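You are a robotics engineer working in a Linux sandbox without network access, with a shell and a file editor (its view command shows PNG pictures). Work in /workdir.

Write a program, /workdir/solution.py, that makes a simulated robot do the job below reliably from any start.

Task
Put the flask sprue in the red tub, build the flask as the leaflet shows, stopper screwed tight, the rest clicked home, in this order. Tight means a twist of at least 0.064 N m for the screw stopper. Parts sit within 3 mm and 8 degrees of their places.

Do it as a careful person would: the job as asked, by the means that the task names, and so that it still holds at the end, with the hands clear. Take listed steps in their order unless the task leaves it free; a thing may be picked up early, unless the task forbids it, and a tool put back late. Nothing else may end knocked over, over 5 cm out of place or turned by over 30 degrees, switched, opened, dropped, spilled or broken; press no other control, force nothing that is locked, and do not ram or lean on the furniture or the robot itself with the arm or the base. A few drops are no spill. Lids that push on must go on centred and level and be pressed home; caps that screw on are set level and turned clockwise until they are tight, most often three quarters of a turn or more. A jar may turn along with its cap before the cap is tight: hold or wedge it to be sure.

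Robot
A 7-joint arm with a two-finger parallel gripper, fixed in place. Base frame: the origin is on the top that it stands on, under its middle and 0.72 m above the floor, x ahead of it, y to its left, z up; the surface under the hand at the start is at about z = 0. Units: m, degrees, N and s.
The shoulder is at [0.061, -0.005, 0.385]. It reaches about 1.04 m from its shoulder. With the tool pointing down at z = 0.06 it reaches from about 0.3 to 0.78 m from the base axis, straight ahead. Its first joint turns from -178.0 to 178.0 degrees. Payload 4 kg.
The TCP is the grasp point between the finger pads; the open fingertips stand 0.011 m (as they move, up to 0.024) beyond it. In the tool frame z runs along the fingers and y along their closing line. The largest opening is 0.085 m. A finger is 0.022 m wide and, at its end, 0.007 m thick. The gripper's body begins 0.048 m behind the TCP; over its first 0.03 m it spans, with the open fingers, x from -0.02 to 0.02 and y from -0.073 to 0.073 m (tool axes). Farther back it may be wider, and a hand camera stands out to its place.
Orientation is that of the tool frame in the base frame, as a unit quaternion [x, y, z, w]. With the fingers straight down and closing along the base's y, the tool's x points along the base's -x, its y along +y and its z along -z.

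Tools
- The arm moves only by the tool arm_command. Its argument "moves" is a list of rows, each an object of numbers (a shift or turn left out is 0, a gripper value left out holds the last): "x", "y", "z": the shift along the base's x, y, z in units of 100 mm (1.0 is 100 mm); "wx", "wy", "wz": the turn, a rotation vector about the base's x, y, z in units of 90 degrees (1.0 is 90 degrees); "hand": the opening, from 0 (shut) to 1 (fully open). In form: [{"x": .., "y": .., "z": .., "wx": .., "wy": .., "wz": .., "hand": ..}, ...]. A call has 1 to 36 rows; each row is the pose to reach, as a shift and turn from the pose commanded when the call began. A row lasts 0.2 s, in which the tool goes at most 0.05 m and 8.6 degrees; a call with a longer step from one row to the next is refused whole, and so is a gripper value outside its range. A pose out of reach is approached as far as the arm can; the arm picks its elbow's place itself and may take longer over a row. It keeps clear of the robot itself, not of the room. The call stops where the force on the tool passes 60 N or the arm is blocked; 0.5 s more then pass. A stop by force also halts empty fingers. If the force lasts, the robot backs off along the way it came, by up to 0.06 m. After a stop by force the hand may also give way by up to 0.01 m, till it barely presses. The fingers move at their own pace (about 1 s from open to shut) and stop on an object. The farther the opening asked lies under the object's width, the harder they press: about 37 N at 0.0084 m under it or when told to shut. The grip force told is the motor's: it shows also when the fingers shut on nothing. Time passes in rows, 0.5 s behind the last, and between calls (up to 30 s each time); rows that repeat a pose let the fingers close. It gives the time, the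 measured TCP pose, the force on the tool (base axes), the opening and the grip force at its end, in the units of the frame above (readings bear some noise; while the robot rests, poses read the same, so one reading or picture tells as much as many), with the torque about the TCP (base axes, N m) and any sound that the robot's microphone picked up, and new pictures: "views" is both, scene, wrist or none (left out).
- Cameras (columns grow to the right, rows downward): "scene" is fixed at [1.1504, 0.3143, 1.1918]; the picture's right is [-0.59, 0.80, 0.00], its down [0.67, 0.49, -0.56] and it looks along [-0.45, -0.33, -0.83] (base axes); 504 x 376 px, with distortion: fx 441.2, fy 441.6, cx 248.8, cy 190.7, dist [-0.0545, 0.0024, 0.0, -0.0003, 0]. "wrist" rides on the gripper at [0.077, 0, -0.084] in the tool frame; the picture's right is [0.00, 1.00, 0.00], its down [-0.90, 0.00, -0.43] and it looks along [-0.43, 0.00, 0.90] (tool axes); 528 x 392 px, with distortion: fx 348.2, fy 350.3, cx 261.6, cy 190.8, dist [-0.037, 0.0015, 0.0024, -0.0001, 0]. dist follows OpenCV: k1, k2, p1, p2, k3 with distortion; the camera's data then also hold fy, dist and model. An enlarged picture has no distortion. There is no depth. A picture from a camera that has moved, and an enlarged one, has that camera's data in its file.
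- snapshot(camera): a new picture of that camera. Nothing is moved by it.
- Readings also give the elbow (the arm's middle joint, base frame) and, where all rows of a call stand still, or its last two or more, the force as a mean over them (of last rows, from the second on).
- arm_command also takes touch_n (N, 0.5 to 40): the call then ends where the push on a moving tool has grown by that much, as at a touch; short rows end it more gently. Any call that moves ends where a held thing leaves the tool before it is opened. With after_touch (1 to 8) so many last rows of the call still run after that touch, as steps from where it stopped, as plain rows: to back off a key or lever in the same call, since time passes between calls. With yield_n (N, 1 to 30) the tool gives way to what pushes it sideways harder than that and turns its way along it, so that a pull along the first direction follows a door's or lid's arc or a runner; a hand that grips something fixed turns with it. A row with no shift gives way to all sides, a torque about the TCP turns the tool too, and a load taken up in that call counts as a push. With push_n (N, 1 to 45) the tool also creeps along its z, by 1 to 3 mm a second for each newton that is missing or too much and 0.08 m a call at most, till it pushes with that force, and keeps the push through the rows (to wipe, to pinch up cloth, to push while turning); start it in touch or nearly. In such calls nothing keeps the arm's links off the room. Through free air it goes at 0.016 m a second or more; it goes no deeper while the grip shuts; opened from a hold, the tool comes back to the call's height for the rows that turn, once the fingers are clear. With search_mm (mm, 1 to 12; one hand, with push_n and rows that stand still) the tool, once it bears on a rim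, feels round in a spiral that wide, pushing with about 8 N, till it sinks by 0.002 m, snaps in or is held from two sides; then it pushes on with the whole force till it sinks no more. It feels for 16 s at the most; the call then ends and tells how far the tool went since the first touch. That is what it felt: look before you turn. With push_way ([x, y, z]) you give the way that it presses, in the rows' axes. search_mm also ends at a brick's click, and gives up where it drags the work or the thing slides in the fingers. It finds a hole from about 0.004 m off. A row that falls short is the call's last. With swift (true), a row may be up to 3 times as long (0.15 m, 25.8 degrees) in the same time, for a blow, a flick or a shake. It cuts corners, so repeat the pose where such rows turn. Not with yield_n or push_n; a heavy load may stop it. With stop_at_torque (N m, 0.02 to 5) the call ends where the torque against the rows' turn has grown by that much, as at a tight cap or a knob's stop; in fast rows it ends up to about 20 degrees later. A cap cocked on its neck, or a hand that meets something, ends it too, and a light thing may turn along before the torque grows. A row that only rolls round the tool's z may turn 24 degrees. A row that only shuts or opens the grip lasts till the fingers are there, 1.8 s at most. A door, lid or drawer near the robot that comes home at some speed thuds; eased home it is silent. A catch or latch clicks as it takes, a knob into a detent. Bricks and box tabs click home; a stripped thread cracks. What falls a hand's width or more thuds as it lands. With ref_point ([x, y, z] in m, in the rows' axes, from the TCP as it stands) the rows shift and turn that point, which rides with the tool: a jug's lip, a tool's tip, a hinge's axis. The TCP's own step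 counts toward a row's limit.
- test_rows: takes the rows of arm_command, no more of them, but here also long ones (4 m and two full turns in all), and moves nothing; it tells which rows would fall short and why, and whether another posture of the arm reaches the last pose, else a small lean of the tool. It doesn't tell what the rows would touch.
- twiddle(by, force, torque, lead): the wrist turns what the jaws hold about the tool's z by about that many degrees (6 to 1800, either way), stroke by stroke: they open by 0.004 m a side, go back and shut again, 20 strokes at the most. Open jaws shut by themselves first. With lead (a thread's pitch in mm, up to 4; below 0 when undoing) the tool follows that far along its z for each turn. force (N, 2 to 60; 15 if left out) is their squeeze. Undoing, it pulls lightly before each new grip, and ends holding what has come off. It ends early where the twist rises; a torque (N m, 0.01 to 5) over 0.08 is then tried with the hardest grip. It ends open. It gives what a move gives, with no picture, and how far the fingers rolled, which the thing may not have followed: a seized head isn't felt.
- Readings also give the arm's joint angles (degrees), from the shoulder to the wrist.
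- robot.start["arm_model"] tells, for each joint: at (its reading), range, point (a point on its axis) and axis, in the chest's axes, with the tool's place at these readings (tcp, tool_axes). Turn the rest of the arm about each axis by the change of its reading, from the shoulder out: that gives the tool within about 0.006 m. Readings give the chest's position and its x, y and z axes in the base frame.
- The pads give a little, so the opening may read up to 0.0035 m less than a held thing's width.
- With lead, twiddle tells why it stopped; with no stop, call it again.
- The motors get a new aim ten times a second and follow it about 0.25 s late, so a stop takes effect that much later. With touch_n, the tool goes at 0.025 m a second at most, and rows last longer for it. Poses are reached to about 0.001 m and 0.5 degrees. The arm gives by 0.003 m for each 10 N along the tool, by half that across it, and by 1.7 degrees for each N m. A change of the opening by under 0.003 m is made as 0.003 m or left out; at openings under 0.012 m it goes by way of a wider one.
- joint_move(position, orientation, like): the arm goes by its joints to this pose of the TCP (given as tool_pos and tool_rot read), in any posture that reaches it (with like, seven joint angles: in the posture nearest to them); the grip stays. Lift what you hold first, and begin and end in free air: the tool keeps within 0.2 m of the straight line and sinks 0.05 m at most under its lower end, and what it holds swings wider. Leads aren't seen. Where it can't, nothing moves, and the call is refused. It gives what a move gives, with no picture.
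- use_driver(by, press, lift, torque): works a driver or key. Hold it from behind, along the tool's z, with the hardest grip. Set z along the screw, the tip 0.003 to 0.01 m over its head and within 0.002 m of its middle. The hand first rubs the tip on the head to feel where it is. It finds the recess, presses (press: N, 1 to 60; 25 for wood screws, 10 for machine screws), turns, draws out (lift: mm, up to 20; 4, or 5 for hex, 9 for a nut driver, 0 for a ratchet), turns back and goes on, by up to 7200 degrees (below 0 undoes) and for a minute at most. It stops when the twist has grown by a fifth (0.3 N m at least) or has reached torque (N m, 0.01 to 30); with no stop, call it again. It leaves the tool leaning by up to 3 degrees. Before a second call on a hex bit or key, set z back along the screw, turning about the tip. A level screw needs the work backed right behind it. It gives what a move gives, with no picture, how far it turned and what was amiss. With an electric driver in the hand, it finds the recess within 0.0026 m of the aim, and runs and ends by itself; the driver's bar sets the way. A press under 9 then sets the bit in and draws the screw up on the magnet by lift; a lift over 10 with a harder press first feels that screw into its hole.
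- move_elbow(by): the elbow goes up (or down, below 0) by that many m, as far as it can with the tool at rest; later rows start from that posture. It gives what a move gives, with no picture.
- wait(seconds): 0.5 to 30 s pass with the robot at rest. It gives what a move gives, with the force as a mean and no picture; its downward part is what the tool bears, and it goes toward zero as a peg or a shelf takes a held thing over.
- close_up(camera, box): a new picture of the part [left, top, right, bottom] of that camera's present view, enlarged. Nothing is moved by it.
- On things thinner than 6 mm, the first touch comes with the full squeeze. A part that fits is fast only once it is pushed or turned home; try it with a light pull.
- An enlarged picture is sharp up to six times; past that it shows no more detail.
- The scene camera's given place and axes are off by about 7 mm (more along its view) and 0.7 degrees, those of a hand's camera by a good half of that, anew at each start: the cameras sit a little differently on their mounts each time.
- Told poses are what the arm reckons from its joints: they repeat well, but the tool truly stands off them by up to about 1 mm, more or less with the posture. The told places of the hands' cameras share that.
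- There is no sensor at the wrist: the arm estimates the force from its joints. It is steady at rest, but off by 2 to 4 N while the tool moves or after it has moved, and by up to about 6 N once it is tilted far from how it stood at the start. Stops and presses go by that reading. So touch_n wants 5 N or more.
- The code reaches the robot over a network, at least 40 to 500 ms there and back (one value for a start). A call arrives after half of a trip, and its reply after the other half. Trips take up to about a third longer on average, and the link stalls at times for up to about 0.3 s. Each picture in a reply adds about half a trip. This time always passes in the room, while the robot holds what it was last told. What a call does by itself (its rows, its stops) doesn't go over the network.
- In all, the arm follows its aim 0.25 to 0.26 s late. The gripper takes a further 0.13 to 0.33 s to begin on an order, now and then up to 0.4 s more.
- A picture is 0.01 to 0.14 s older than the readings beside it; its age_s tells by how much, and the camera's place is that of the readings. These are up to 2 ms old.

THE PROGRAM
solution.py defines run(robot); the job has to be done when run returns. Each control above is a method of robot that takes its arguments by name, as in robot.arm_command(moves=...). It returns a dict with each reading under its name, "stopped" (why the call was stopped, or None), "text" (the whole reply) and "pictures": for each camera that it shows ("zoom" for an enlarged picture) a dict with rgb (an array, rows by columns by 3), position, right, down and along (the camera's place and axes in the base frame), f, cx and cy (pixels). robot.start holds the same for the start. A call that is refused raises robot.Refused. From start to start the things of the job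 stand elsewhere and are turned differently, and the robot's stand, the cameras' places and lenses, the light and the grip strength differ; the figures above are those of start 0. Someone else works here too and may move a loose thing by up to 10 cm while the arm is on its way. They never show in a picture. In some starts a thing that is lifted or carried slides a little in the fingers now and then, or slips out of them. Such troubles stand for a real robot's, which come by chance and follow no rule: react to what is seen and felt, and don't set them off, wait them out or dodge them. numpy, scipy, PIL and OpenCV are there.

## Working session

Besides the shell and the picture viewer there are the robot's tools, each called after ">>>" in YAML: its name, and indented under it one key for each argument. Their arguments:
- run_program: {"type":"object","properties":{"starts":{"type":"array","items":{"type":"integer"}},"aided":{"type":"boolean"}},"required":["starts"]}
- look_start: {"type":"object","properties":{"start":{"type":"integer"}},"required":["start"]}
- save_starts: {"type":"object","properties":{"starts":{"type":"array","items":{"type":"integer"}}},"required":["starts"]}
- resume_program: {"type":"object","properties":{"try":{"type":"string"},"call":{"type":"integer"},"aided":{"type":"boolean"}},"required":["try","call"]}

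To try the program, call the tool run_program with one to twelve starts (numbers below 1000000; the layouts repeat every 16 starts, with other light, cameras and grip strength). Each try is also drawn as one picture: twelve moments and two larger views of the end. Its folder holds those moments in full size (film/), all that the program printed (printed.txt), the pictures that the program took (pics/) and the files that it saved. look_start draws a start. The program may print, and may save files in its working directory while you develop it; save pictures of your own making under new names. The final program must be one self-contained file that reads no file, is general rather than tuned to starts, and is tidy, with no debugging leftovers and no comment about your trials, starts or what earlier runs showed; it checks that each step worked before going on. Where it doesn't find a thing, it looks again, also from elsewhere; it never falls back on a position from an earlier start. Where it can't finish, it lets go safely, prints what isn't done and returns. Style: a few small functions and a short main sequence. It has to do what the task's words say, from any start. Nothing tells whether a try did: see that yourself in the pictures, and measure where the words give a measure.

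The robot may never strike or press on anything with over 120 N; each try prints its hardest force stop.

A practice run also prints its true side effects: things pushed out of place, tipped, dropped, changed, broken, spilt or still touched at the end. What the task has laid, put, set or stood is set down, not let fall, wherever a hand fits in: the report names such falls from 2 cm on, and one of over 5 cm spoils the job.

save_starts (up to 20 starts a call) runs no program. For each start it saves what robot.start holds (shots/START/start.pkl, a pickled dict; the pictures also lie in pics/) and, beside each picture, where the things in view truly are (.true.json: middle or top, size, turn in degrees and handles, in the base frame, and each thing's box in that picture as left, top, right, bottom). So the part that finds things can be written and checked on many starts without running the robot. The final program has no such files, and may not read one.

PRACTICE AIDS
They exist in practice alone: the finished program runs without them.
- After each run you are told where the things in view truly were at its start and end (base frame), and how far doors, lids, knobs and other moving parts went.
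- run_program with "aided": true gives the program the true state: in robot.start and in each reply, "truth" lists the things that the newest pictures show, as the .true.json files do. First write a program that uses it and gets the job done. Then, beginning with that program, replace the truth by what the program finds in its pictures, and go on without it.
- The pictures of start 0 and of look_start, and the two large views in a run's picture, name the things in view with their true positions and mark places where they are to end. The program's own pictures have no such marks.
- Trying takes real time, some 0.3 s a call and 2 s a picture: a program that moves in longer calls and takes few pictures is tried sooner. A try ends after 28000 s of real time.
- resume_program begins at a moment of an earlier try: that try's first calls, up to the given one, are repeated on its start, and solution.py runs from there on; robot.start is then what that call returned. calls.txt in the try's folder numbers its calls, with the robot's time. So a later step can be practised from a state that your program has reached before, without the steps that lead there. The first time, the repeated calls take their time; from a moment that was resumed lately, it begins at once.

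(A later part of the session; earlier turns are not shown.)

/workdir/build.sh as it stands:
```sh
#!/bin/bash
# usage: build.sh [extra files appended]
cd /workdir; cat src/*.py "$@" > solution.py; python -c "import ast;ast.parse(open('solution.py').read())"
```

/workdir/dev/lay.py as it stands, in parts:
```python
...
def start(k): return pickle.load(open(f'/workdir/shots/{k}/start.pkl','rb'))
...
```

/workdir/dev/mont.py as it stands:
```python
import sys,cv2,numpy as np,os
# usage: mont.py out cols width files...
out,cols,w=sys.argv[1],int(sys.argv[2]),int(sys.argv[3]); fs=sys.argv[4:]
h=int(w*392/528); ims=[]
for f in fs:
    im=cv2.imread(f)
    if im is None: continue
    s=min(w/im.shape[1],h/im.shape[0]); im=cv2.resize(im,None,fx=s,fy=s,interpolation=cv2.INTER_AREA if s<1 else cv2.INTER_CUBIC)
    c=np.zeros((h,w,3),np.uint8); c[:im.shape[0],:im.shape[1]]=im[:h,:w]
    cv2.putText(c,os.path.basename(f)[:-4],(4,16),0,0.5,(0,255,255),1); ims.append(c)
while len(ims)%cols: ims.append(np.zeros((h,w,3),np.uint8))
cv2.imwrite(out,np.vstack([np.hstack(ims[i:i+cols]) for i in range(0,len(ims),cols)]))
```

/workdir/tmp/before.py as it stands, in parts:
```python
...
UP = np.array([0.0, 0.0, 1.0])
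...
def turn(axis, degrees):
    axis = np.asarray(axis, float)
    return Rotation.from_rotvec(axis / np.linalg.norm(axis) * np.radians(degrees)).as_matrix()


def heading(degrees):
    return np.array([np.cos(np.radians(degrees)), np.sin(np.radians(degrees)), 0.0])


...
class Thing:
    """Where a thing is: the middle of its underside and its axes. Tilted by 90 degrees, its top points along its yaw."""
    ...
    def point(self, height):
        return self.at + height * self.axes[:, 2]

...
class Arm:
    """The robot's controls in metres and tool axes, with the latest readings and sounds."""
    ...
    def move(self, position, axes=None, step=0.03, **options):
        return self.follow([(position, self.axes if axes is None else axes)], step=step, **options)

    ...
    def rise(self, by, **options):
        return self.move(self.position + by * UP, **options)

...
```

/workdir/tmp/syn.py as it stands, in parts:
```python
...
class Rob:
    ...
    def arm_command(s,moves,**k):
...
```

```bash
cd /workdir && grep -v STATE runs/078_start233/log.txt | sed -n 1,45p | cut -c1-220; cat > solution.py <<'EOF'
def run(robot):
    import numpy as np
    print(robot.start['text'][:900])
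    for k in range(3):
        r = robot.snapshot(camera='scene')
        print([(t['name'], t['centre'], t['tilt'], t['yaw']) for t in r['truth'] if 'shell' in t['name'] or 'sprue' in t['name']])
        if k == 0:
            robot.snapshot(camera='wrist')
            r = robot.arm_command(moves=[{'z': 0.3 * (i + 1) / 6} for i in range(6)])
            print(r['text'][:500])
        if k == 1:
            robot.snapshot(camera='wrist')
            robot.wait(seconds=1)
EOF
```

```text
  2    3 survey
 39   52    calibrated (323.8 -518.9 0.0)y45 -> (326.0 -523.3 0.0)y45 44.7 (-4.0 -2.9 -2.9 1.5 3.3 2.1)
 71   93    found#1 10 views; shell(58.5 -365.8 48.0)y-14t90.0s1.14 gasket(265.4 -395.6 0.0)y0s0.69 spring(355.4 -402.9 0.0)y0s1.32
 75  124    found#2 1 views; gasket(263.9 -395.8 0.0)y0s0.94
 76  124    found#3 1 views; gasket(263.9 -396.3 0.0)y0s1.28
 76  124    look_for gasket -> None | (263.9 -396.3 0.0)y0  TRUE(263.0 -396.0 0.0) y-37.0 t0
 76  124 remove_sprue
 76  124 stage shell
 76  124 pick_up shell -61 80
 80  130       fit#1 shell moved (-0.5 -0.1 0.0) sharp 0.25
 80  130    locate shell (58.5 -365.8 48.0)y-14t90.0 -> (58.0 -365.9 48.0)y-14t90.0 |   TRUE(155.0 -374.0 40.0) y77.0 t90
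 92  152    ~SLIDE shell arm_command by(tool) (-4.9 -1.3 -5.2) by(base) (4.2 4.5 -4.0) tilt 83 4 z129 w50.4 sq36
 93  152    measure_droop -> None |  (142.7 -440.4 36.1)y-60t7.0 w50.4 sq36 TRUE(152.3 -425.3 31.5) y-64.0 t4
 95  155       arm  (157.4 -416.6 209.1) F [-1.9, 0.8, 3.9] w50.4 touch
 96  156    ~SLIDE shell arm_command by(tool) (-4.0 1.7 -7.6) by(base) (2.9 8.1 -1.7) tilt 4 0 z98 w65.2 sq0
 97  157    let_go -> None | (154.6 -421.0 6.4)y-60  TRUE(161.1 -407.4 0.5) y-63.0 t0
104  170    found#4 1 views; shell(162.3 -406.2 0.0)y61s0.83
105  170    found#5 1 views; shell(161.7 -406.8 0.0)y61s0.85
105  170    look_for shell -> None | (161.7 -406.8 0.0)y61  TRUE(161.1 -407.4 0.5) y-63.0 t0
105  170    put_down (155.0 -420.0 0.0)y-60 -> None | (161.7 -406.8 0.0)y61  TRUE(161.1 -407.4 0.5) y-63.0 t0
115  195       fit#2 shell moved (0.1 -0.2 0.0) sharp 0.15
115  195    find_handle [, ] (161.8 -407.0 0.0)y61 -> [-64.38, 0.4706] |   TRUE(161.1 -407.4 0.5) y-63.0 t0
115  195    measure_shell 0.248 -> None | (161.8 -407.0 0.0)y-64  TRUE(161.1 -407.4 0.5) y-63.0 t0
115  195 pry_sprue 115.6 -1
119  202       fit#3 shell moved (-0.3 -0.2 0.0) sharp 0.19
119  202    locate shell (161.8 -407.0 0.0)y-64 -> (161.6 -407.3 0.0)y-64 |   TRUE(161.1 -407.4 0.5) y-63.0 t0
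121  206       fit#4 shell moved (-0.3 -0.3 0.0) sharp 0.19
121  206    locate shell (161.8 -407.0 0.0)y-64 -> (161.5 -407.3 0.0)y-64 |   TRUE(161.1 -407.4 0.5) y-63.0 t0
124  210       arm  (160.6 -405.0 212.7) F [-2.2, -2.2, 3.8] w13.1 touch
129  219       arm  (160.2 -403.5 211.4) F [-2.7, -1.6, 2.6] w8.5 heard: pop
130  221 put_in_tub
132  225    ~SLIDE sprue joint_move by(tool) (0.5 0.2 3.7) by(base) (-0.4 -0.8 -3.7) tilt 1 27 z322 w8.5 sq18
139  235       arm  (15.5 -278.3 33.5) F [-1.1, -0.4, 4.6] w8.5 touch
145  243    sprue_in_tub -> True |   TRUE(15.0 -280.0 4.5) y-94.0 t0
145  243 add_part foot
145  243 pick_up foot 285 0
151  253       fit#5 foot moved (-0.5 0.7 0.0) sharp 0.28
151  253    locate foot (559.4 -534.9 0.0)y0 -> (558.9 -534.3 0.0)y0 |   TRUE(559.0 -534.0 0.0) y159.0 t0
155  257       fit#6 foot moved (0.6 -0.3 0.0) sharp 0.27
155  257    locate foot (558.9 -534.3 0.0)y0 -> (559.5 -534.6 0.0)y0 |   TRUE(559.0 -534.0 0.0) y159.0 t0
161  265    ~SLIDE foot joint_move by(tool) (0.5 -0.3 5.5) by(base) (0.4 -0.4 -5.5) tilt 0 0 z96 w4.0 sq34
163  266       fit#7 foot moved (-1.1 -2.0 -0.6) sharp 0.12
163  266       fit#8 foot moved (0.2 -0.4 -5.2) sharp 0.26
163  266    measure_hold -> None |  (327.1 -523.5 15.1)y0 w4.0 sq34 TRUE(327.0 -523.0 15.0) y157.0 t1
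166  270       arm  (285.2 -534.7 45.7) F [-2.0, -1.2, 1.8] w4.0 touch
```

>>> resume_program:
  try: "077_start233"
  call: 138
  aided: true

```text
start 233: the program ran to its end; ended at 232 s after 7 calls; force stops 0; side effects: fl shell is still touched; fl shell/sprue is still touched; picture: runs/079_start233/film.png
truly, at the start (base frame, m): flask sprue middle [0.267, -0.417, 0.048], turned 77.0 degrees; red tub top [0.014, -0.283, 0.004], turned -149.0 degrees; flask foot middle [0.559, -0.534, 0.01], turned 159.0 degrees; liner cushion middle [0.631, -0.686, 0.01], turned -135.0 degrees; steel liner middle [0.371, -0.676, 0.085], turned -137.0 degrees; rubber collar middle [0.454, -0.738, 0.005], turned -61.0 degrees; tea strainer middle [0.411, -0.439, 0.019], turned 94.0 degrees; stopper spring middle [0.353, -0.401, 0.01], turned 93.0 degrees; inner cup middle [0.418, -0.576, 0.015], turned 86.0 degrees; small flask shell middle [0.155, -0.374, 0.04], turned 77.0 degrees; neck gasket middle [0.263, -0.396, 0.004], turned -37.0 degrees; screw stopper middle [0.242, -0.613, 0.013], turned 10.0 degrees; pouring button middle [0.349, -0.271, 0.008], turned 108.0 degrees; flask cup middle [0.236, -0.232, 0.026], turned -67.0 degrees; leaflet middle [0.109, -0.694, 0.133], turned 136.0 degrees; red tub middle [0.014, -0.283, 0.023], turned -149.0 degrees
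truly, at the end (base frame, m): flask sprue middle [0.153, -0.418, 0.246], turned -62.0 degrees; red tub top [0.014, -0.283, 0.004], turned -149.0 degrees; flask foot middle [0.559, -0.534, 0.01], turned 159.0 degrees; liner cushion middle [0.631, -0.686, 0.01], turned -135.0 degrees; steel liner middle [0.371, -0.676, 0.085], turned -137.0 degrees; rubber collar middle [0.454, -0.738, 0.005], turned -61.0 degrees; tea strainer middle [0.411, -0.439, 0.019], turned 94.0 degrees; stopper spring middle [0.353, -0.401, 0.01], turned 93.0 degrees; inner cup middle [0.418, -0.576, 0.015], turned 86.0 degrees; small flask shell middle [0.161, -0.434, 0.128], turned -62.0 degrees; neck gasket middle [0.263, -0.396, 0.004], turned -37.0 degrees; screw stopper middle [0.242, -0.613, 0.013], turned 10.0 degrees; pouring button middle [0.349, -0.271, 0.008], turned 108.0 degrees; flask cup middle [0.236, -0.232, 0.026], turned -67.0 degrees; red tub middle [0.014, -0.283, 0.023], turned -149.0 degrees; leaflet middle [0.109, -0.694, 0.133], turned 136.0 degrees
t: 228.0
tool_pos: [0.1522, -0.4165, 0.2111]
tool_rot: [0.842, -0.514, -0.14, -0.087]
wrist_force: [-1.1, -0.7, 4.9]
torque: [-0.15, -0.17, -0.01]
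grip_width: 0.0085
finger_force: 17.8
joint angles: [-73.6, 41.5, 2.2, 87.0, 2.7, 70.1, 11.3]
elbow: [0.134, -0.2688, 0.7001]
joints allow a turn about the tool's z of: [240.0, -220.0]
chest position: [0.0001, 0.0001, 0.3847]
chest axes: [[1.0, 0.0, 0.0], [0.0, 1.0, 0.0], [0.0, 0.0, 1.0]]
heard: pop
[('flask sprue', [0.154, -0.419, 0.216], 1, -62.0), ('small flask shell', [0.161, -0.435, 0.098], 0, -62.0)]
t: 229.9
tool_pos: [0.1519, -0.4158, 0.2414]
tool_rot: [0.842, -0.514, -0.14, -0.086]
wrist_force: [-0.6, 0.2, -2.4]
torque: [0.05, -0.08, -0.09]
grip_width: 0.0085
finger_force: 17.4
joint angles: [-73.5, 38.9, 2.4, 85.5, 2.6, 74.1, 11.7]
elbow: [0.13, -0.2551, 0.7119]
joints allow a turn about the tool's z of: [240.0, -220.0]
chest position: [0.0001, 0.0001, 0.3847]
chest axes: [[1.0, 0.0, 0.0], [0.0, 1.0, 0.0], [0.0, 0.0, 1.0]]
[('flask sprue', [0.153, -0.418, 0.246], 1, -63.0), ('small flask shell', [0.161, -0.434, 0.128], 0, -62.0)]
[('flask sprue', [0.153, -0.418, 0.246], 1, -62.0), ('small flask shell', [0.161, -0.434, 0.128], 0, -62.0)]
```

```bash
cd /workdir && cat > tmp/p233.py <<'EOF'


def run(robot):
    robot.start['pictures']={'wrist':robot.snapshot(camera='wrist')['pictures']['wrist']}
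    arm=Arm(robot)
    def st(tag):
        r=robot.snapshot(camera='scene')
        print(tag,np.round(arm.position*1e3,1),[(t['name'][-5:], t['centre'], t['tilt']) for t in r['truth'] if 'shell' in t['name'] or 'sprue' in t['name']], robot.wait(seconds=0.5)['wrist_force'],arm.heard)
    shell=Thing([0.1535,-0.4195,0],-62.); towards=118.
    rim = shell.point(0.195) + 0.019 * heading(towards)
    lever = turn(np.cross(UP, heading(towards)), 1.5)
    st('start')
    for k in range(5):
        arm.rise(0.012,step=0.005); st('up'); robot.snapshot(camera='wrist')
        r=robot.snapshot(camera='scene')
        if next(t for t in r['truth'] if 'shell' in t['name'])['centre'][2]<0.102: break
        arm.rise(-0.012,step=0.003)
        arm.move(rim + lever @ (arm.position - rim), lever @ arm.axes, step=0.002); st('lever')
EOF
./build.sh tmp/p233.py
```

```text
(no output)
```

>>> resume_program:
  try: "077_start233"
  call: 138
  aided: true

```text
start 233: the program ran to its end; ended at 250 s after 35 calls; force stops 0; side effects: fl shell/sprue is still touched; picture: runs/080_start233/film.png
truly, at the start (base frame, m): flask sprue middle [0.267, -0.417, 0.048], turned 77.0 degrees; red tub top [0.014, -0.283, 0.004], turned -149.0 degrees; flask foot middle [0.559, -0.534, 0.01], turned 159.0 degrees; liner cushion middle [0.631, -0.686, 0.01], turned -135.0 degrees; steel liner middle [0.371, -0.676, 0.085], turned -137.0 degrees; rubber collar middle [0.454, -0.738, 0.005], turned -61.0 degrees; tea strainer middle [0.411, -0.439, 0.019], turned 94.0 degrees; stopper spring middle [0.353, -0.401, 0.01], turned 93.0 degrees; inner cup middle [0.418, -0.576, 0.015], turned 86.0 degrees; small flask shell middle [0.155, -0.374, 0.04], turned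 77.0 degrees; neck gasket middle [0.263, -0.396, 0.004], turned -37.0 degrees; screw stopper middle [0.242, -0.613, 0.013], turned 10.0 degrees; pouring button middle [0.349, -0.271, 0.008], turned 108.0 degrees; flask cup middle [0.236, -0.232, 0.026], turned -67.0 degrees; leaflet middle [0.109, -0.694, 0.133], turned 136.0 degrees; red tub middle [0.014, -0.283, 0.023], turned -149.0 degrees
truly, at the end (base frame, m): flask sprue middle [0.153, -0.418, 0.229], turned -62.0 degrees; red tub top [0.014, -0.283, 0.004], turned -149.0 degrees; flask foot middle [0.559, -0.534, 0.01], turned 159.0 degrees; liner cushion middle [0.631, -0.686, 0.01], turned -135.0 degrees; steel liner middle [0.371, -0.676, 0.085], turned -137.0 degrees; rubber collar middle [0.454, -0.738, 0.005], turned -61.0 degrees; tea strainer middle [0.411, -0.439, 0.019], turned 94.0 degrees; stopper spring middle [0.353, -0.401, 0.01], turned 93.0 degrees; inner cup middle [0.418, -0.576, 0.015], turned 86.0 degrees; small flask shell middle [0.161, -0.434, 0.098], turned -62.0 degrees; neck gasket middle [0.263, -0.396, 0.004], turned -37.0 degrees; screw stopper middle [0.242, -0.613, 0.013], turned 10.0 degrees; pouring button middle [0.349, -0.271, 0.008], turned 108.0 degrees; flask cup middle [0.236, -0.232, 0.026], turned -67.0 degrees; red tub middle [0.014, -0.283, 0.023], turned -149.0 degrees; leaflet middle [0.109, -0.694, 0.133], turned 136.0 degrees
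start [ 152.2 -416.5  211.1] [('sprue', [0.154, -0.419, 0.216], 1), ('shell', [0.161, -0.435, 0.098], 0)] [-1.0, -0.6, 3.7] ['pop']
up [ 151.9 -416.4  223.3] [('sprue', [0.153, -0.418, 0.228], 1), ('shell', [0.161, -0.434, 0.11], 0)] [-1.5, 1.9, -1.9] ['pop']
lever [ 151.1 -415.8  211.4] [('sprue', [0.153, -0.418, 0.216], 2), ('shell', [0.161, -0.434, 0.098], 0)] [-2.3, -0.6, -0.6] ['pop']
up [ 151.4 -415.8  223.9] [('sprue', [0.153, -0.418, 0.228], 2), ('shell', [0.161, -0.434, 0.11], 0)] [-1.8, -1.3, -3.8] ['pop']
lever [ 151.1 -415.4  212.1] [('sprue', [0.153, -0.418, 0.217], 3), ('shell', [0.161, -0.435, 0.099], 1)] [-0.9, 0.4, 0.2] ['pop']
up [ 151.1 -414.9  223.6] [('sprue', [0.153, -0.418, 0.229], 3), ('shell', [0.161, -0.435, 0.11], 1)] [-1.4, -0.4, -4.5] ['pop']
lever [ 151.3 -415.3  213.2] [('sprue', [0.153, -0.418, 0.218], 2), ('shell', [0.162, -0.435, 0.098], 1)] [-1.3, -1.2, 0.5] ['pop']
up [ 151.2 -414.9  224.3] [('sprue', [0.153, -0.418, 0.229], 2), ('shell', [0.161, -0.434, 0.098], 0)] [-1.7, -0.6, -2.8] ['pop']
```

```bash
cd /workdir && R=runs/077_start240 && python3 - <<'EOF'
import json,glob,os
R='/workdir/runs/077_start240'
fs=sorted(glob.glob(R+'/pics/*_zoom.json'))
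print(len(fs)); print(json.load(open(fs[-1])))
calls=[l.split() for l in open(R+'/calls.txt')]
cl=[c for c in calls if c[-1]=='close_up']
print(len(cl))
import numpy as np
for f,c in zip(fs,cl):
    if float(c[1])>735 and (float(c[1])<1000):
        j=json.load(open(f)); print(os.path.basename(f)[:3],c[0],c[1],np.round(j['position'],3),round(j['f']))
EOF
```

```text
132
{'position': [0.9676, -0.0686, 0.2749], 'right': [-0.0014, -1.0, -0.0026], 'down': [-0.9676, 0.0021, -0.2524], 'along': [0.2524, 0.0021, -0.9676], 'f': 1169.2, 'cx': 235.5, 'cy': 397.7, 'age_s': 0.119}
132
493 446 740.4 [ 0.622 -0.066  0.344] 473
498 451 753.3 [ 0.582 -0.214  0.343] 470
503 456 763.8 [0.511 0.078 0.151] 776
507 460 767.8 [0.51  0.077 0.11 ] 603
515 467 777.6 [ 0.67  -0.177  0.327] 688
532 484 803.8 [ 0.582 -0.215  0.342] 816
539 490 817.7 [ 0.621 -0.066  0.342] 812
543 494 823.4 [0.6   0.046 0.14 ] 770
547 498 827.1 [0.598 0.047 0.101] 617
561 512 849.0 [0.697 0.    0.28 ] 336
562 513 851.3 [0.697 0.    0.28 ] 1156
566 516 856.1 [0.696 0.002 0.153] 791
572 522 864.8 [ 0.657 -0.265  0.526] 336
576 526 869.0 [ 0.378 -0.184  0.504] 336
581 531 874.5 [ 0.32  -0.358  0.521] 336
588 538 883.7 [ 0.81  -0.078  0.529] 336
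593 543 890.5 [ 0.136 -0.358  0.504] 336
598 548 898.0 [ 0.713 -0.375  0.529] 336
604 553 904.0 [ 0.493 -0.092  0.522] 336
608 557 908.4 [ 0.464 -0.363  0.526] 336
612 561 912.8 [ 0.71  -0.068  0.526] 336
617 566 919.0 [ 0.224 -0.366  0.517] 336
623 572 945.0 [ 0.961 -0.077  0.275] 336
624 573 947.4 [ 0.961 -0.077  0.275] 1170
632 580 958.0 [ 0.657 -0.265  0.526] 336
636 584 962.3 [ 0.378 -0.183  0.504] 336
641 589 967.5 [ 0.32  -0.357  0.522] 336
648 596 977.1 [ 0.71  -0.068  0.527] 336
653 601 983.8 [ 0.136 -0.359  0.504] 336
658 606 991.5 [ 0.714 -0.377  0.528] 336
662 610 996.2 [ 0.464 -0.363  0.525] 336
```

```bash
cd /workdir && R=runs/077_start240 && python3 dev/mont.py tmp/m.png 4 380 $R/pics/543_zoom.png $R/pics/547_zoom.png $R/pics/561_zoom.png $R/pics/562_zoom.png $R/pics/566_zoom.png $R/pics/604_zoom.png $R/pics/623_zoom.png $R/pics/624_zoom.png; sed -n 490,522p $R/calls.txt | tr '\n' ';'
```

```text
490 817.7 s close_up;491 819.4 s arm_command;492 820.9 s joint_move;493 823.3 s arm_command;494 823.4 s close_up;495 824.3 s arm_command;496 825.1 s arm_command;497 827.1 s arm_command;498 827.1 s close_up;499 828.1 s arm_command;500 829.5 s arm_command;501 830.9 s arm_command;502 831.9 s arm_command;503 835.1 s joint_move;504 838.2 s joint_move;505 839.5 s arm_command;506 842.3 s arm_command;507 843.5 s arm_command;508 844.9 s arm_command;509 846.3 s arm_command;510 848.0 s joint_move;511 848.9 s arm_command;512 849.0 s close_up;513 851.3 s close_up;514 854.5 s arm_command;515 856.0 s arm_command;516 856.1 s close_up;517 857.5 s arm_command;518 858.4 s arm_command;519 861.0 s arm_command;520 863.2 s joint_move;521 864.7 s arm_command;522 864.8 s close_up;
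```

View /workdir/tmp/m.png

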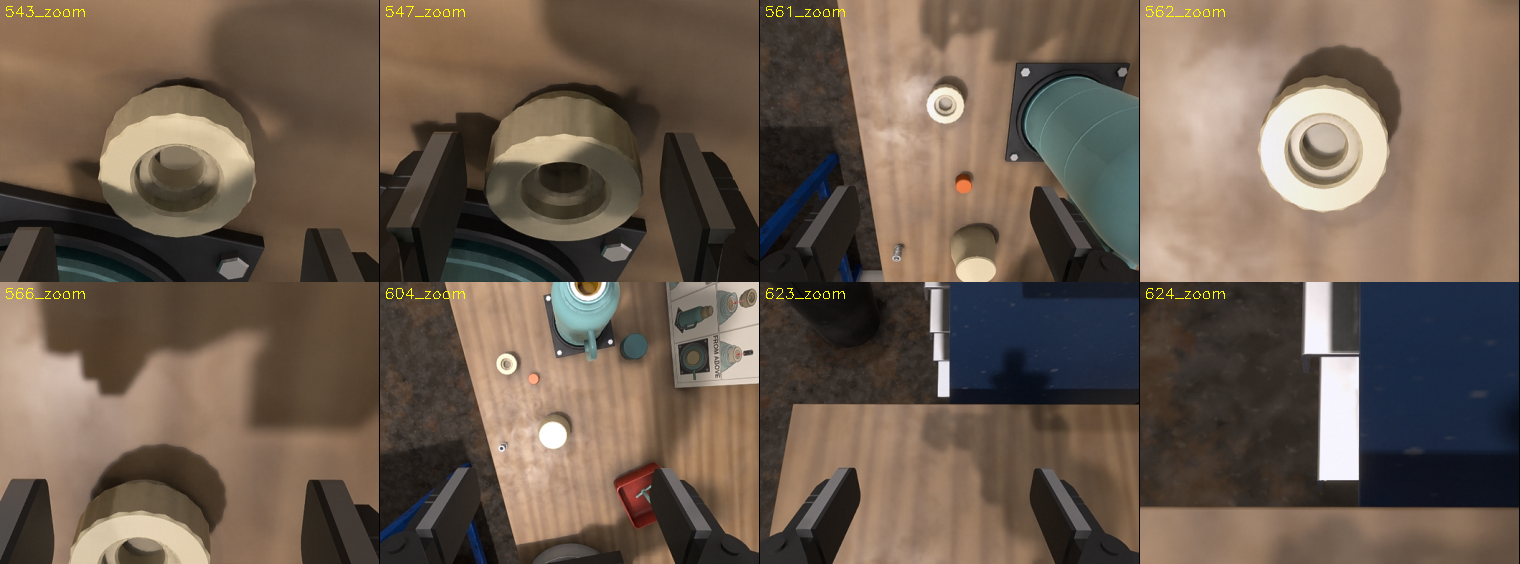

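```bash
cd /workdir && cat src/45_find.py
```

```text
# ---------------------------------------------------------------- finding things

def square(half):
    return lambda ahead, left: np.maximum(np.abs(ahead), np.abs(left)) - half


def ring(inner, outer):
    return lambda ahead, left: np.maximum(np.hypot(ahead, left) - outer, inner - np.hypot(ahead, left))


def side_view(part):
    """The shape of a part that lies on its side."""
    rim = part.section[np.flatnonzero(part.section[:, 1] == 0)[-1]:np.argmax(part.section[:, 1]) + 1]
    return lambda ahead, left: np.maximum(np.abs(left) - np.interp(ahead + part.height / 2, rim[:, 1], rim[:, 0]),
                                          np.abs(ahead) - part.height / 2)


def leaflet_foot(ahead, left):
    """The shape of the strip along the leaflet's lower edge; what lies behind it does not count."""
    return np.where(ahead > -0.03, np.maximum(ahead, np.abs(left) - 0.21), 1.0)


def matches(views, area, colour, level, shape, reach, yaws=(0.0,), count=1, margin=0.06, nearest=0.13):
    """The places (score, point, yaw) in the area and off the robot's stand where this shape, on this level, has the colour."""
    corners = area.reshape(-1, 2)
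    grid = level_grid(corners.min(axis=0) - 0.2, corners.max(axis=0) + 0.2, level)
    sums = np.float32([0.0, 0.0, 0.002])
    for view in views:
        weight = np.float32((view.origin[2] - level) / np.linalg.norm(view.origin - grid, axis=2, keepdims=True)) ** 8
        glare = (view.tones[..., 0] > 0.2) & (view.likeness(colour) < 0.5) & (colour in ("red", "orange", "teal"))
        layers = np.dstack([view.likeness(colour), view.likeness("wood"), view.free]) * np.float32(1 - 0.9 * glare)[..., None]
        sums = sums + weight * view.sample(layers, grid)
    own, wood = sums[..., 0] / sums[..., 2], sums[..., 1] / sums[..., 2]
    reach, best, turned, found = np.ceil(reach / CELL + 6) * CELL, np.zeros_like(own), np.zeros_like(own), []
    for yaw in yaws:
        local = level_grid((-reach, -reach), (reach + CELL / 2,) * 2) @ turn(UP, yaw)
        outside = shape(local[..., 0], local[..., 1])
        core, rim = (mask / mask.sum() for mask in (outside < -0.0005, (outside > 0.003) & (outside < 0.011)))
        score = cv2.filter2D(own, -1, core - 0.7 * rim) * (0.6 + 0.4 * cv2.filter2D(wood, -1, rim))
        best, turned = np.maximum(best, score), np.where(score > best, yaw, turned)
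    while len(found) < count and best.max() > 0.1:
        cell = np.unravel_index(np.argmax(best), best.shape)
        if inside(area, grid[cell]) > -margin and np.linalg.norm(grid[cell]) > nearest:
            found.append((float(best[cell]), grid[cell] * [1, 1, 0], float(turned[cell])))
        best[np.linalg.norm(grid - grid[cell], axis=2) < 0.025] = -1.0
    return found


FITTINGS = {
    "fixture": dict(colour="black", level=0.006, shape=square(0.065), reach=0.093, yaws=range(0, 90, 3), margin=-0.06, nearest=0.3),
    "tub": dict(colour="red", level=0.03, shape=square(0.056), reach=0.08, yaws=range(0, 90, 5), margin=0.12),
    "leaflet": dict(colour="paper", level=0.004, shape=leaflet_foot, reach=0.215, yaws=range(0, 360, 3), margin=-0.03),
}


def find_fittings(views, area, names):
    """The fixture, the tub and the leaflet, as far as the pictures show them."""
    return {name: Thing(at, yaw) for name in names for score, at, yaw in matches(views, area, **FITTINGS[name]) if score > 0.3}


def silhouette_score(views, part, thing):
    """How much more of the part's colour there is inside its silhouette than just round it."""
    skin = thing.at + (part.section[:, None, :1] * ROUND + part.section[:, None, 1:] * UP).reshape(-1, 3) @ thing.axes.T
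    own, shown = np.zeros(3), np.ones(3)
    for view in views:
        rim = np.int32(hull(view.project(skin)).round())
        (left, top), (right, bottom) = np.maximum([rim.min(axis=(0, 1)) - 8, rim.max(axis=(0, 1)) + 8], 0)
        zones = np.zeros_like(view.free[top:bottom, left:right], np.uint8)
        if zones.size:
            cv2.fillConvexPoly(cv2.polylines(zones, [rim - [left, top]], True, 1, 10), rim - [left, top], 2)
            own += np.bincount(zones.ravel(), view.likeness(part.colour)[top:bottom, left:right].ravel(), 3)
            shown += np.bincount(zones.ravel(), view.free[top:bottom, left:right].ravel(), 3)
    return (own / shown) @ [0, -1, 1]


def slide_to_silhouette(views, part, thing):
    """Slide and turn the thing over the table while its silhouette fits better; returns (score, thing)."""
    best = silhouette_score(views, part, thing), thing
    for step in part.radius * np.array([0.5, 0.5, 0.25, 0.25, 0.12, 0.12, 0.06]):
        tries = [twisted(best[1], part.height / 2, sign * twist) for twist in on_table(part, best[1], step) for sign in (1, -1)]
        best = max([best, *((silhouette_score(views, part, other), other) for other in tries)], key=lambda pair: pair[0])
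    return best


def sightings(views, area, name, fallen, expected=()):
    """The likeliest places of a part, by its colour and then by its outline, as (score, name, thing, eye that saw it best).

    A hollow part that is upside down shows most edges of the upright one too, so that pose gets a head start.
    """
    part = PARTS[name]
    widest = part.section[part.section[:, 0] > 0.8 * part.radius]
    outer, level = widest[np.argmax(widest[:, 1])]
    places = matches(views, area, part.colour, level, ring(part.section[:, 0].min() if part.aside else -1.0, outer), outer, count=3)
    guesses, found = [(score, Thing(at)) for score, at, _ in places], []
    if fallen and any(part.rests):
        lying = matches(views, area, part.colour, part.radius, side_view(part), np.hypot(part.radius, part.height / 2),
                        range(0, 360, 5), count=3 if part.height > 0.06 else 1)
        lying = [(score, at, yaw + by) for score, at, yaw in lying for by in range(0, 360, 60 if part.height < 0.06 else 180)]
        guesses = [slide_to_silhouette(views, part, resting(part, at, Thing(at, yaw, tilt, 61.0).axes))
                   for tilt in part.rests for _, at, yaw in (lying if tilt % 180 else places)]
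    for score, thing in guesses + [(silhouette_score(views, part, thing), thing) for thing in expected]:
        top = thing.point(part.height)[None, None]
        near = sorted((view for view in views if view.sample(view.free, top)[0, 0] > 0.5),
                      key=lambda view: np.linalg.norm(view.origin - top))
        fits = [(*fit([view], part.section, thing, on_table(part, thing, 0.008)), view.origin) for view in near[:2]]
        if fits:
            thing, sharp, eye = max(fits, key=lambda entry: entry[1])
            found.append((score + 2 * sharp + 0.13 * (thing.axes[2, 2] < -0.7), name, thing, eye))
    return found


def on_table(part, thing, by):
    """The freedoms of a part that rests on a level surface."""
    return shifts([by, 0, 0], [0, by, 0]) + (turns([0, 0, by / (0.01 + part.height / 2)]) if thing.lying else [])


FLAT = {"fixture": ("black", "steel"), "foot": ("teal", "mint")}      # a fallen part of another colour can be seen on these


def hides(name, thing, point, eye):
    """Whether the thing takes up the place under this point, or stands between it and the eye."""
    spots, sight = np.array(columns(name, thing)), np.vstack([point * [1, 1, 0], np.linspace(point, eye, 40)])[:, None]
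    return ((np.linalg.norm(sight[..., :2] - spots[:, :2], axis=2) < spots[:, 2] - 0.004) & (sight[..., 2] < spots[:, 3])).any()


def enter(seen, things, least=0.4):
    """Enter each part that is missing among the things, at its likeliest place that they leave open; returns their scores."""
    scores = {}
    for score, name, thing, eye in sorted(seen, key=lambda entry: -entry[0]):
        middle = thing.point(PARTS[name].height / 2)
        others = [other for other in things if PARTS[name].colour in FLAT.get(other, COLOURS)]
        if score > least and name not in things and not any(hides(other, things[other], middle, eye) for other in others):
            things[name], scores[name] = thing, score
    return scores


def find_handle(views, shell):
    """The yaw at which a narrow bar of the shell's colour stands out from it, and how clearly."""
    yaws = np.arange(0.0, 360.0, 0.5)
    ahead, left = (np.array([heading(yaw + by) for yaw in yaws])[:, None] for by in (0, 90))
    bar = shell.at + 0.134 * UP + ahead * np.linspace(0.056, 0.078, 10)[:, None]
    scores = 0.0
    for view in views:
        colour = np.maximum(view.likeness("mint"), view.likeness("teal"))
        own, *beside = (np.mean([view.sample(colour, bar + by * left).mean(axis=1) for by in offsets], axis=0)
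                        for offsets in (np.linspace(-0.007, 0.007, 8), np.linspace(0.008, 0.012, 4),
                                        np.linspace(-0.012, -0.008, 4)))
        scores += np.maximum(own - np.maximum(*beside), 0)
    near = np.abs(wrap(yaws - yaws[np.argmax(scores)])) < 8
    return bearing(np.maximum(scores[near] - scores.max() / 2, 0) @ ahead[near, 0]), scores.max()


# ---------------------------------------------------------------- calibration

def bolts(x, y, yaw):
    return np.array([[x, y, 0.0093] + 0.0752 * heading(yaw + corner) for corner in (45, 135, 225, 315)])


def bright_spots(view):
    """The middles of the bright spots that are as large and as round as a bolt's head."""
    grey, scale = cv2.GaussianBlur(view.rgb.min(axis=2), (0, 0), 0.7), view.picture["f"] / view.origin[2]
    window = np.ones((int(0.016 * scale) | 1,) * 2)
    top, ground = cv2.dilate(grey, window), cv2.morphologyEx(grey, cv2.MORPH_OPEN, window)
    _, _, boxes, middles = cv2.connectedComponentsWithStats(np.uint8((grey > (top + ground) / 2) & (top > 1.5 * ground + 10)))
    return [middle for (_, _, wide, high, size), middle in zip(boxes, middles)
            if 25e-6 < size / scale ** 2 < 130e-6 and max(wide, high) < 1.5 * min(wide, high) and size > 0.55 * wide * high]


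def calibrate(arm, fixture):
    """Measure the fixture and the camera's mount together, from the four bolts as seen from five poses."""
    seen, swing = [], bearing(fixture.at - SHOULDER)
    travel(arm, fixture.at + 0.06 * heading(swing - 90) + 0.31 * UP, attitude(swing - 90), obstacles({}))
    fixture = find_fittings([arm.look()], hull(fixture.at + 0.14 * ROUND), ["fixture"]).get("fixture", fixture)
    for aside, height, yaw in ((0.06, 0.31, -90), (0, 0.2, -90), (0, 0.2, 0), (0, 0.2, 90), (-0.06, 0.31, 90)):
        travel(arm, fixture.at + aside * heading(swing + 90) + height * UP, attitude(swing + yaw), obstacles({}))
        view = arm.look(fixture.at, 0.19)
        seen += [(view, number, spot) for spot in bright_spots(view)
                 for number, bolt in enumerate(bolts(*fixture.at[:2], fixture.yaw))
                 if np.linalg.norm(view.on_level(spot, bolt[2]) - bolt) < 0.02]

    def misses(guess):
        pixels = [view.remount(guess[3:]).project(bolts(*guess[:3])[number]) - spot for view, number, spot in seen]
        return np.r_[np.ravel(pixels), guess[3:6] / 0.013, guess[6:] / 0.023]

    guess = np.r_[fixture.at[:2], fixture.yaw, arm.mount]
    for loss in ("soft_l1", "cauchy"):
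        guess = least_squares(misses, guess, x_scale=[1e-3, 1e-3, 0.1] + [1e-3] * 6, loss=loss).x
    if (np.abs(misses(guess)[:-6].reshape(-1, 2)).max(axis=1, initial=0) < 1.5).sum() < 9:
        raise Trouble("the fixture's bolts were not seen")
    arm.mount = guess[3:]
    return Thing(np.r_[guess[:2], 0.0], guess[2])
```

```bash
cd /workdir && cat src/40_see.py; cat tmp/st.py
```

```text
# ---------------------------------------------------------------- pictures

CELL = 0.002
ROUND = np.array([heading(angle) for angle in range(0, 360, 20)])


class View:
    """A picture with its camera, whose mount is corrected by what the arm has measured."""

    def __init__(self, picture, arm):
        self.picture, self.rgb, self.known = picture, picture["rgb"].astype(np.float32), {}
        self.tones = tones(cv2.GaussianBlur(self.rgb, (0, 0), 0.7))
        arm.wood = wood_tone(self.tones) if arm.wood is None else arm.wood
        self.tones -= arm.wood
        self.remount(arm.mount)
        self.free = np.ones(self.rgb.shape[:2], np.float32)
        for block in finger_blocks(arm.opening):
            corners = self.project(arm.position + block @ arm.axes.T)
            cv2.fillConvexPoly(self.free, cv2.convexHull(corners.astype(np.int32)), 0.0)

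    def remount(self, mount):
        told = Rotation.from_matrix(np.column_stack([self.picture[key] for key in ("right", "down", "along")]))
        self.origin = self.picture["position"] + told.apply(mount[:3])
        self.axes = (told * Rotation.from_rotvec(mount[3:])).as_matrix()
        return self

    def project(self, points):
        seen = (points - self.origin) @ self.axes
        return seen[..., :2] / np.maximum(seen[..., 2:], 0.01) * self.picture["f"] + [self.picture["cx"], self.picture["cy"]]

    def on_level(self, pixels, height):
        rays = (pixels - [self.picture["cx"], self.picture["cy"]]) / self.picture["f"] @ self.axes[:, :2].T + self.axes[:, 2]
        return self.origin + rays * (height - self.origin[2]) / rays[..., 2:]

    def likeness(self, colour):
        """For each pixel, from 0 to 1, how well it has this colour."""
        if colour not in self.known:
            low, high = np.float32(COLOURS[colour]).T
            off = np.maximum(np.maximum(low - self.tones, self.tones - high), 0) / np.float32([0.25, 0.05, 0.06])
            self.known[colour] = np.exp(-(off * off).sum(axis=2)) * self.free
        return self.known[colour]

    def sample(self, image, points):
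        """The image's values at a two-dimensional array of points; zero outside the picture."""
        return cv2.remap(image, self.project(points).astype(np.float32), None, cv2.INTER_LINEAR)


def finger_blocks(opening):
    """The corners, in the tool frame, of blocks that cover the pads and their links."""
    half, tip = opening / 2, fingertip(opening)
    pad = [(0.011, half - 0.001, half + 0.009, tip), (0.012, half - 0.001, half + 0.0145, tip - 0.006),
           (0.012, half - 0.001, half + 0.0145, tip - 0.04)]
    link = [(0.012, half + 0.006, half + 0.018, tip - 0.018), (0.018, half + 0.004, half + 0.034, tip - 0.042),
            (0.02, 0.008, half + 0.04, -0.06)]
    return [np.array([(x * deep, side * y, z) for deep, *ys, z in block for y in ys for x in (-1, 1)])
            for block in (pad, link) for side in (-1, 1)]


def tones(rgb):
    """Brightness, redness and blueness, as logarithms."""
    red, green, blue = np.moveaxis(np.log(rgb + 8.0), -1, 0)
    return np.stack([green, red - green, blue - green], axis=-1)


def wood_tone(picture):
    """The tones of the table in a picture of it: those of the warmest colour that fills much of its brighter half."""
    pixels = picture.reshape(-1, 3)
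    bright = pixels[pixels[:, 0] > np.median(pixels[:, 0])]
    warm = np.array_split(bright[np.argsort(bright[:, 1] - bright[:, 2])], 5)[3]
    return np.median(pixels[(np.abs(pixels - np.median(warm, axis=0)) < [0.5, 0.06, 0.08]).all(axis=1)], axis=0)


def level_grid(low, high, height=0.0, cell=CELL):
    x, y = np.meshgrid(np.arange(low[0], high[0], cell), np.arange(low[1], high[1], cell))
    return np.stack([x, y, np.full_like(x, height)], axis=-1)


def hull(points):
    return cv2.convexHull(np.float32(points[:, :2]))


def inside(polygon, point):
    return cv2.pointPolygonTest(polygon, (float(point[0]), float(point[1])), True)


def find_table(views, spot, fixture):
    """The outline of the wooden top round this spot, as far as the views show it; square with the fixture, if that is known."""
    grid = level_grid(spot - 0.9, spot + 0.9, cell=0.006)
    wood = np.max([view.sample(view.likeness("wood") * (view.tones[..., 0] > -0.35), grid) for view in views], axis=0)
    patches = cv2.connectedComponents(cv2.morphologyEx(np.uint8(wood > 0.8), cv2.MORPH_OPEN, np.ones((5, 5))))[1]
    large = np.flatnonzero(np.bincount(patches[(np.linalg.norm(grid - spot, axis=2) < 0.55) & (patches > 0)]) > 500)
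    points = np.vstack([spot + 0.05 * ROUND, grid[np.isin(patches, large)]])
    if fixture:
        points = points @ fixture.axes
        points = np.array(list(itertools.product(*zip(points.min(axis=0), points.max(axis=0))))) @ fixture.axes.T
    return hull(points)


def next_station(table, views, blocks):
    """The pose, high up and well within the table's edges, that shows the most of what these views show least."""
    cells = np.array([cell for cell in level_grid((-1, -1), (1, 1), cell=0.04).reshape(-1, 3)
                      if inside(table, cell) > -0.1 and 0.15 < np.linalg.norm(cell) < 1.05])

    def shows(origin, axes):
        seen = (cells - origin) @ axes
        across, down = np.abs(seen[:, 0] / seen[:, 2]), seen[:, 1] / seen[:, 2]
        return (across < 0.65) & (down > -0.5) & (down < np.where(across < 0.3, 0.5, 0.12))

    def merit(pose):
        eye = pose[0] + pose[1] @ CAMERA_AT
        again = any(np.linalg.norm(eye - view.origin) < 0.07 for view in views)
        return wanted @ shows(eye, pose[1] @ CAMERA_AXES) + 800 * min(inside(table, eye) - 0.17, 0.0) - 300 * again

    wanted = 0.25 ** sum(shows(view.origin, view.axes).astype(int) for view in views) * np.ones(len(cells))
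    poses = [(SHOULDER * [1, 1, 0] + out * heading(swing) + 0.42 * UP, attitude(swing, lean))
             for out, lean in ((0.29, 0), (0.34, 10), (0.39, 15), (0.5, 20), (0.61, 20), (0.72, 25))
             for swing in range(-150, 151, 6)]
    return next(pose for pose in sorted(poses, key=merit, reverse=True) if room(*pose, 0.085, blocks) > 0.035)


# ---------------------------------------------------------------- fitting outlines

def outline(section, eye):
    """The visible creases and limbs of a turned part, as points and tangents in its own frame."""
    points, tangents, sides = [], [], np.roll(section, -1, axis=0) - section
    for (r, z), before, (wider, higher) in zip(section, np.roll(sides, 1, axis=0), sides):
        outs = np.array([heading(angle) for angle in np.linspace(0, 360, int(3000 * r), endpoint=False)]).reshape(-1, 3)
        facing = [up * (outs @ eye - r) - out * (eye[2] - z) for out, up in (before, (wider, higher))]
        outs = outs[(facing[0] * facing[1] < 0) | (abs(wrap(bearing((wider, higher)) - bearing(before))) > 25)]
        points += list(r * outs + z * UP)
        tangents += list(np.cross(UP, outs))
        cosine = (r + wider / higher * (eye[2] - z)) / (np.hypot(*eye[:2]) + 1e-6) if r > 0 and higher > 0 else 1.0
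        for side in (-1, 1) if abs(cosine) < 1 else ():
            out = heading(bearing(eye) + side * np.degrees(np.arccos(cosine)))
            for up in np.arange(0.001, higher, 0.002):
                points.append((r + wider / higher * up) * out + (z + up) * UP)
                tangents.append(UP + wider / higher * out)
    points, solid = np.array(points), np.zeros((1100, 300), np.uint8)
    solid = cv2.erode(cv2.fillPoly(solid, [np.int32(section * 5000 + [0, 5])], 1), np.ones((3, 3)))
    sight = (eye - points) / np.linalg.norm(eye - points, axis=1, keepdims=True)
    rays = points[:, None] + sight[:, None] * np.linspace(0.022, 0.46, 120)[:, None] ** 2
    places = np.stack([np.hypot(rays[..., 0], rays[..., 1]), rays[..., 2] + 0.001], axis=-1) * 5000
    seen = ~cv2.remap(solid, places.astype(np.float32), None, cv2.INTER_NEAREST).any(axis=1)
    return points[seen], np.array(tangents)[seen]


def edge_scores(view, section, thing, twists, blur):
    """For each small twist (shift, turn) of the thing: how well its outline then lies on edges of the picture."""
    points, tangents = (local @ thing.axes.T for local in outline(section, (view.origin - thing.at) @ thing.axes))
    free = view.sample(view.free, (thing.at + points)[None])[0] > 0.99 if len(points) else []
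    if sum(free) <= 0.25 * len(free):
        return np.zeros(len(twists))
    points, tangents = points[free], tangents[free]
    along = view.project(thing.at + points + 1e-4 * tangents) - view.project(thing.at + points)
    u, v = (along / np.linalg.norm(along, axis=1, keepdims=True)).T
    smooth = cv2.GaussianBlur(tones(view.rgb), (0, 0), blur) * np.float32([0.3, 0.45, 0.45]) * blur
    right, down = cv2.Sobel(smooth, -1, 1, 0), cv2.Sobel(smooth, -1, 0, 1)
    tensor = np.dstack([(right * right).sum(2), (right * down).sum(2), (down * down).sum(2)])
    arms = points - thing.axes[:, 2] * section[:, 1].max() / 2
    moved = thing.at + points + twists[:, None, :3] + np.cross(twists[:, None, 3:], arms)
    contrast = np.sqrt(np.abs((view.sample(tensor, moved) * np.c_[v * v, -2 * u * v, u * u]).sum(axis=2)))
    return (contrast / (contrast + 0.12)).mean(axis=1)


def fit(views, section, thing, freedoms):
    """The pose, within these twists either way, at which the outline fits best, and how well it stands out."""
    pixel = np.linalg.norm(views[0].origin - thing.point(section[:, 1].max())) / views[0].picture["f"]
    freedoms, middle = np.array(freedoms, float), section[:, 1].max() / 2

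    def scores(twists, blur):
        return np.mean([edge_scores(view, section, thing, twists, max(1.0, blur / pixel)) for view in views], axis=0)

    for steps, scale in ((7 if len(freedoms) < 3 else 4, 1.0), (3, 0.25), (2, 0.07), (2, 0.02)):
        twists = np.array(list(itertools.product(np.linspace(-scale, scale, 2 * steps + 1), repeat=len(freedoms)))) @ freedoms
        best = twists[np.argmax(scores(twists, 0.5 * np.abs(twists[:, :3]).max() / steps) - 1e-3 * np.linalg.norm(twists, axis=1))]
        thing = twisted(thing, middle, best)
    around = scores(np.array(shifts(*(size * heading(angle)
                                      for size in (0.0, 0.004, 0.007) for angle in range(0, 360, 45)))), 0.0003)
    return thing, around[0] - around[8:].mean()


def twisted(thing, height, twist):
    """The thing after a small shift and a small turn about its axis's point at this height."""
    axes = Rotation.from_rotvec(twist[3:]).as_matrix() @ thing.axes
    return Thing(thing.point(height) + twist[:3] - height * axes[:, 2], axes=axes)


def shifts(*vectors):
    return [np.r_[vector, 0, 0, 0] for vector in vectors]


def turns(*vectors):
    return [np.r_[0, 0, 0, vector] for vector in vectors]


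# load STATE n (default last) of a run into bench
exec(open('/workdir/dev/lay.py').read())
exec(open('/workdir/src/50_handle.py').read())
def state(run,n=-1):
    l=[l for l in open(f'/workdir/runs/{run}/log.txt') if ' STATE ' in l][n]
    d=eval(l[l.index('{'):]); b=Bench.__new__(Bench); b.built=d['built']; b.table=np.float32(d['table']); b.things={n:Thing(a,axes=np.array(x)) for n,(a,x) in d['things'].items()}; vars(b).update(d["extra"]); b.things["wall"]=b.wall(); return b
```

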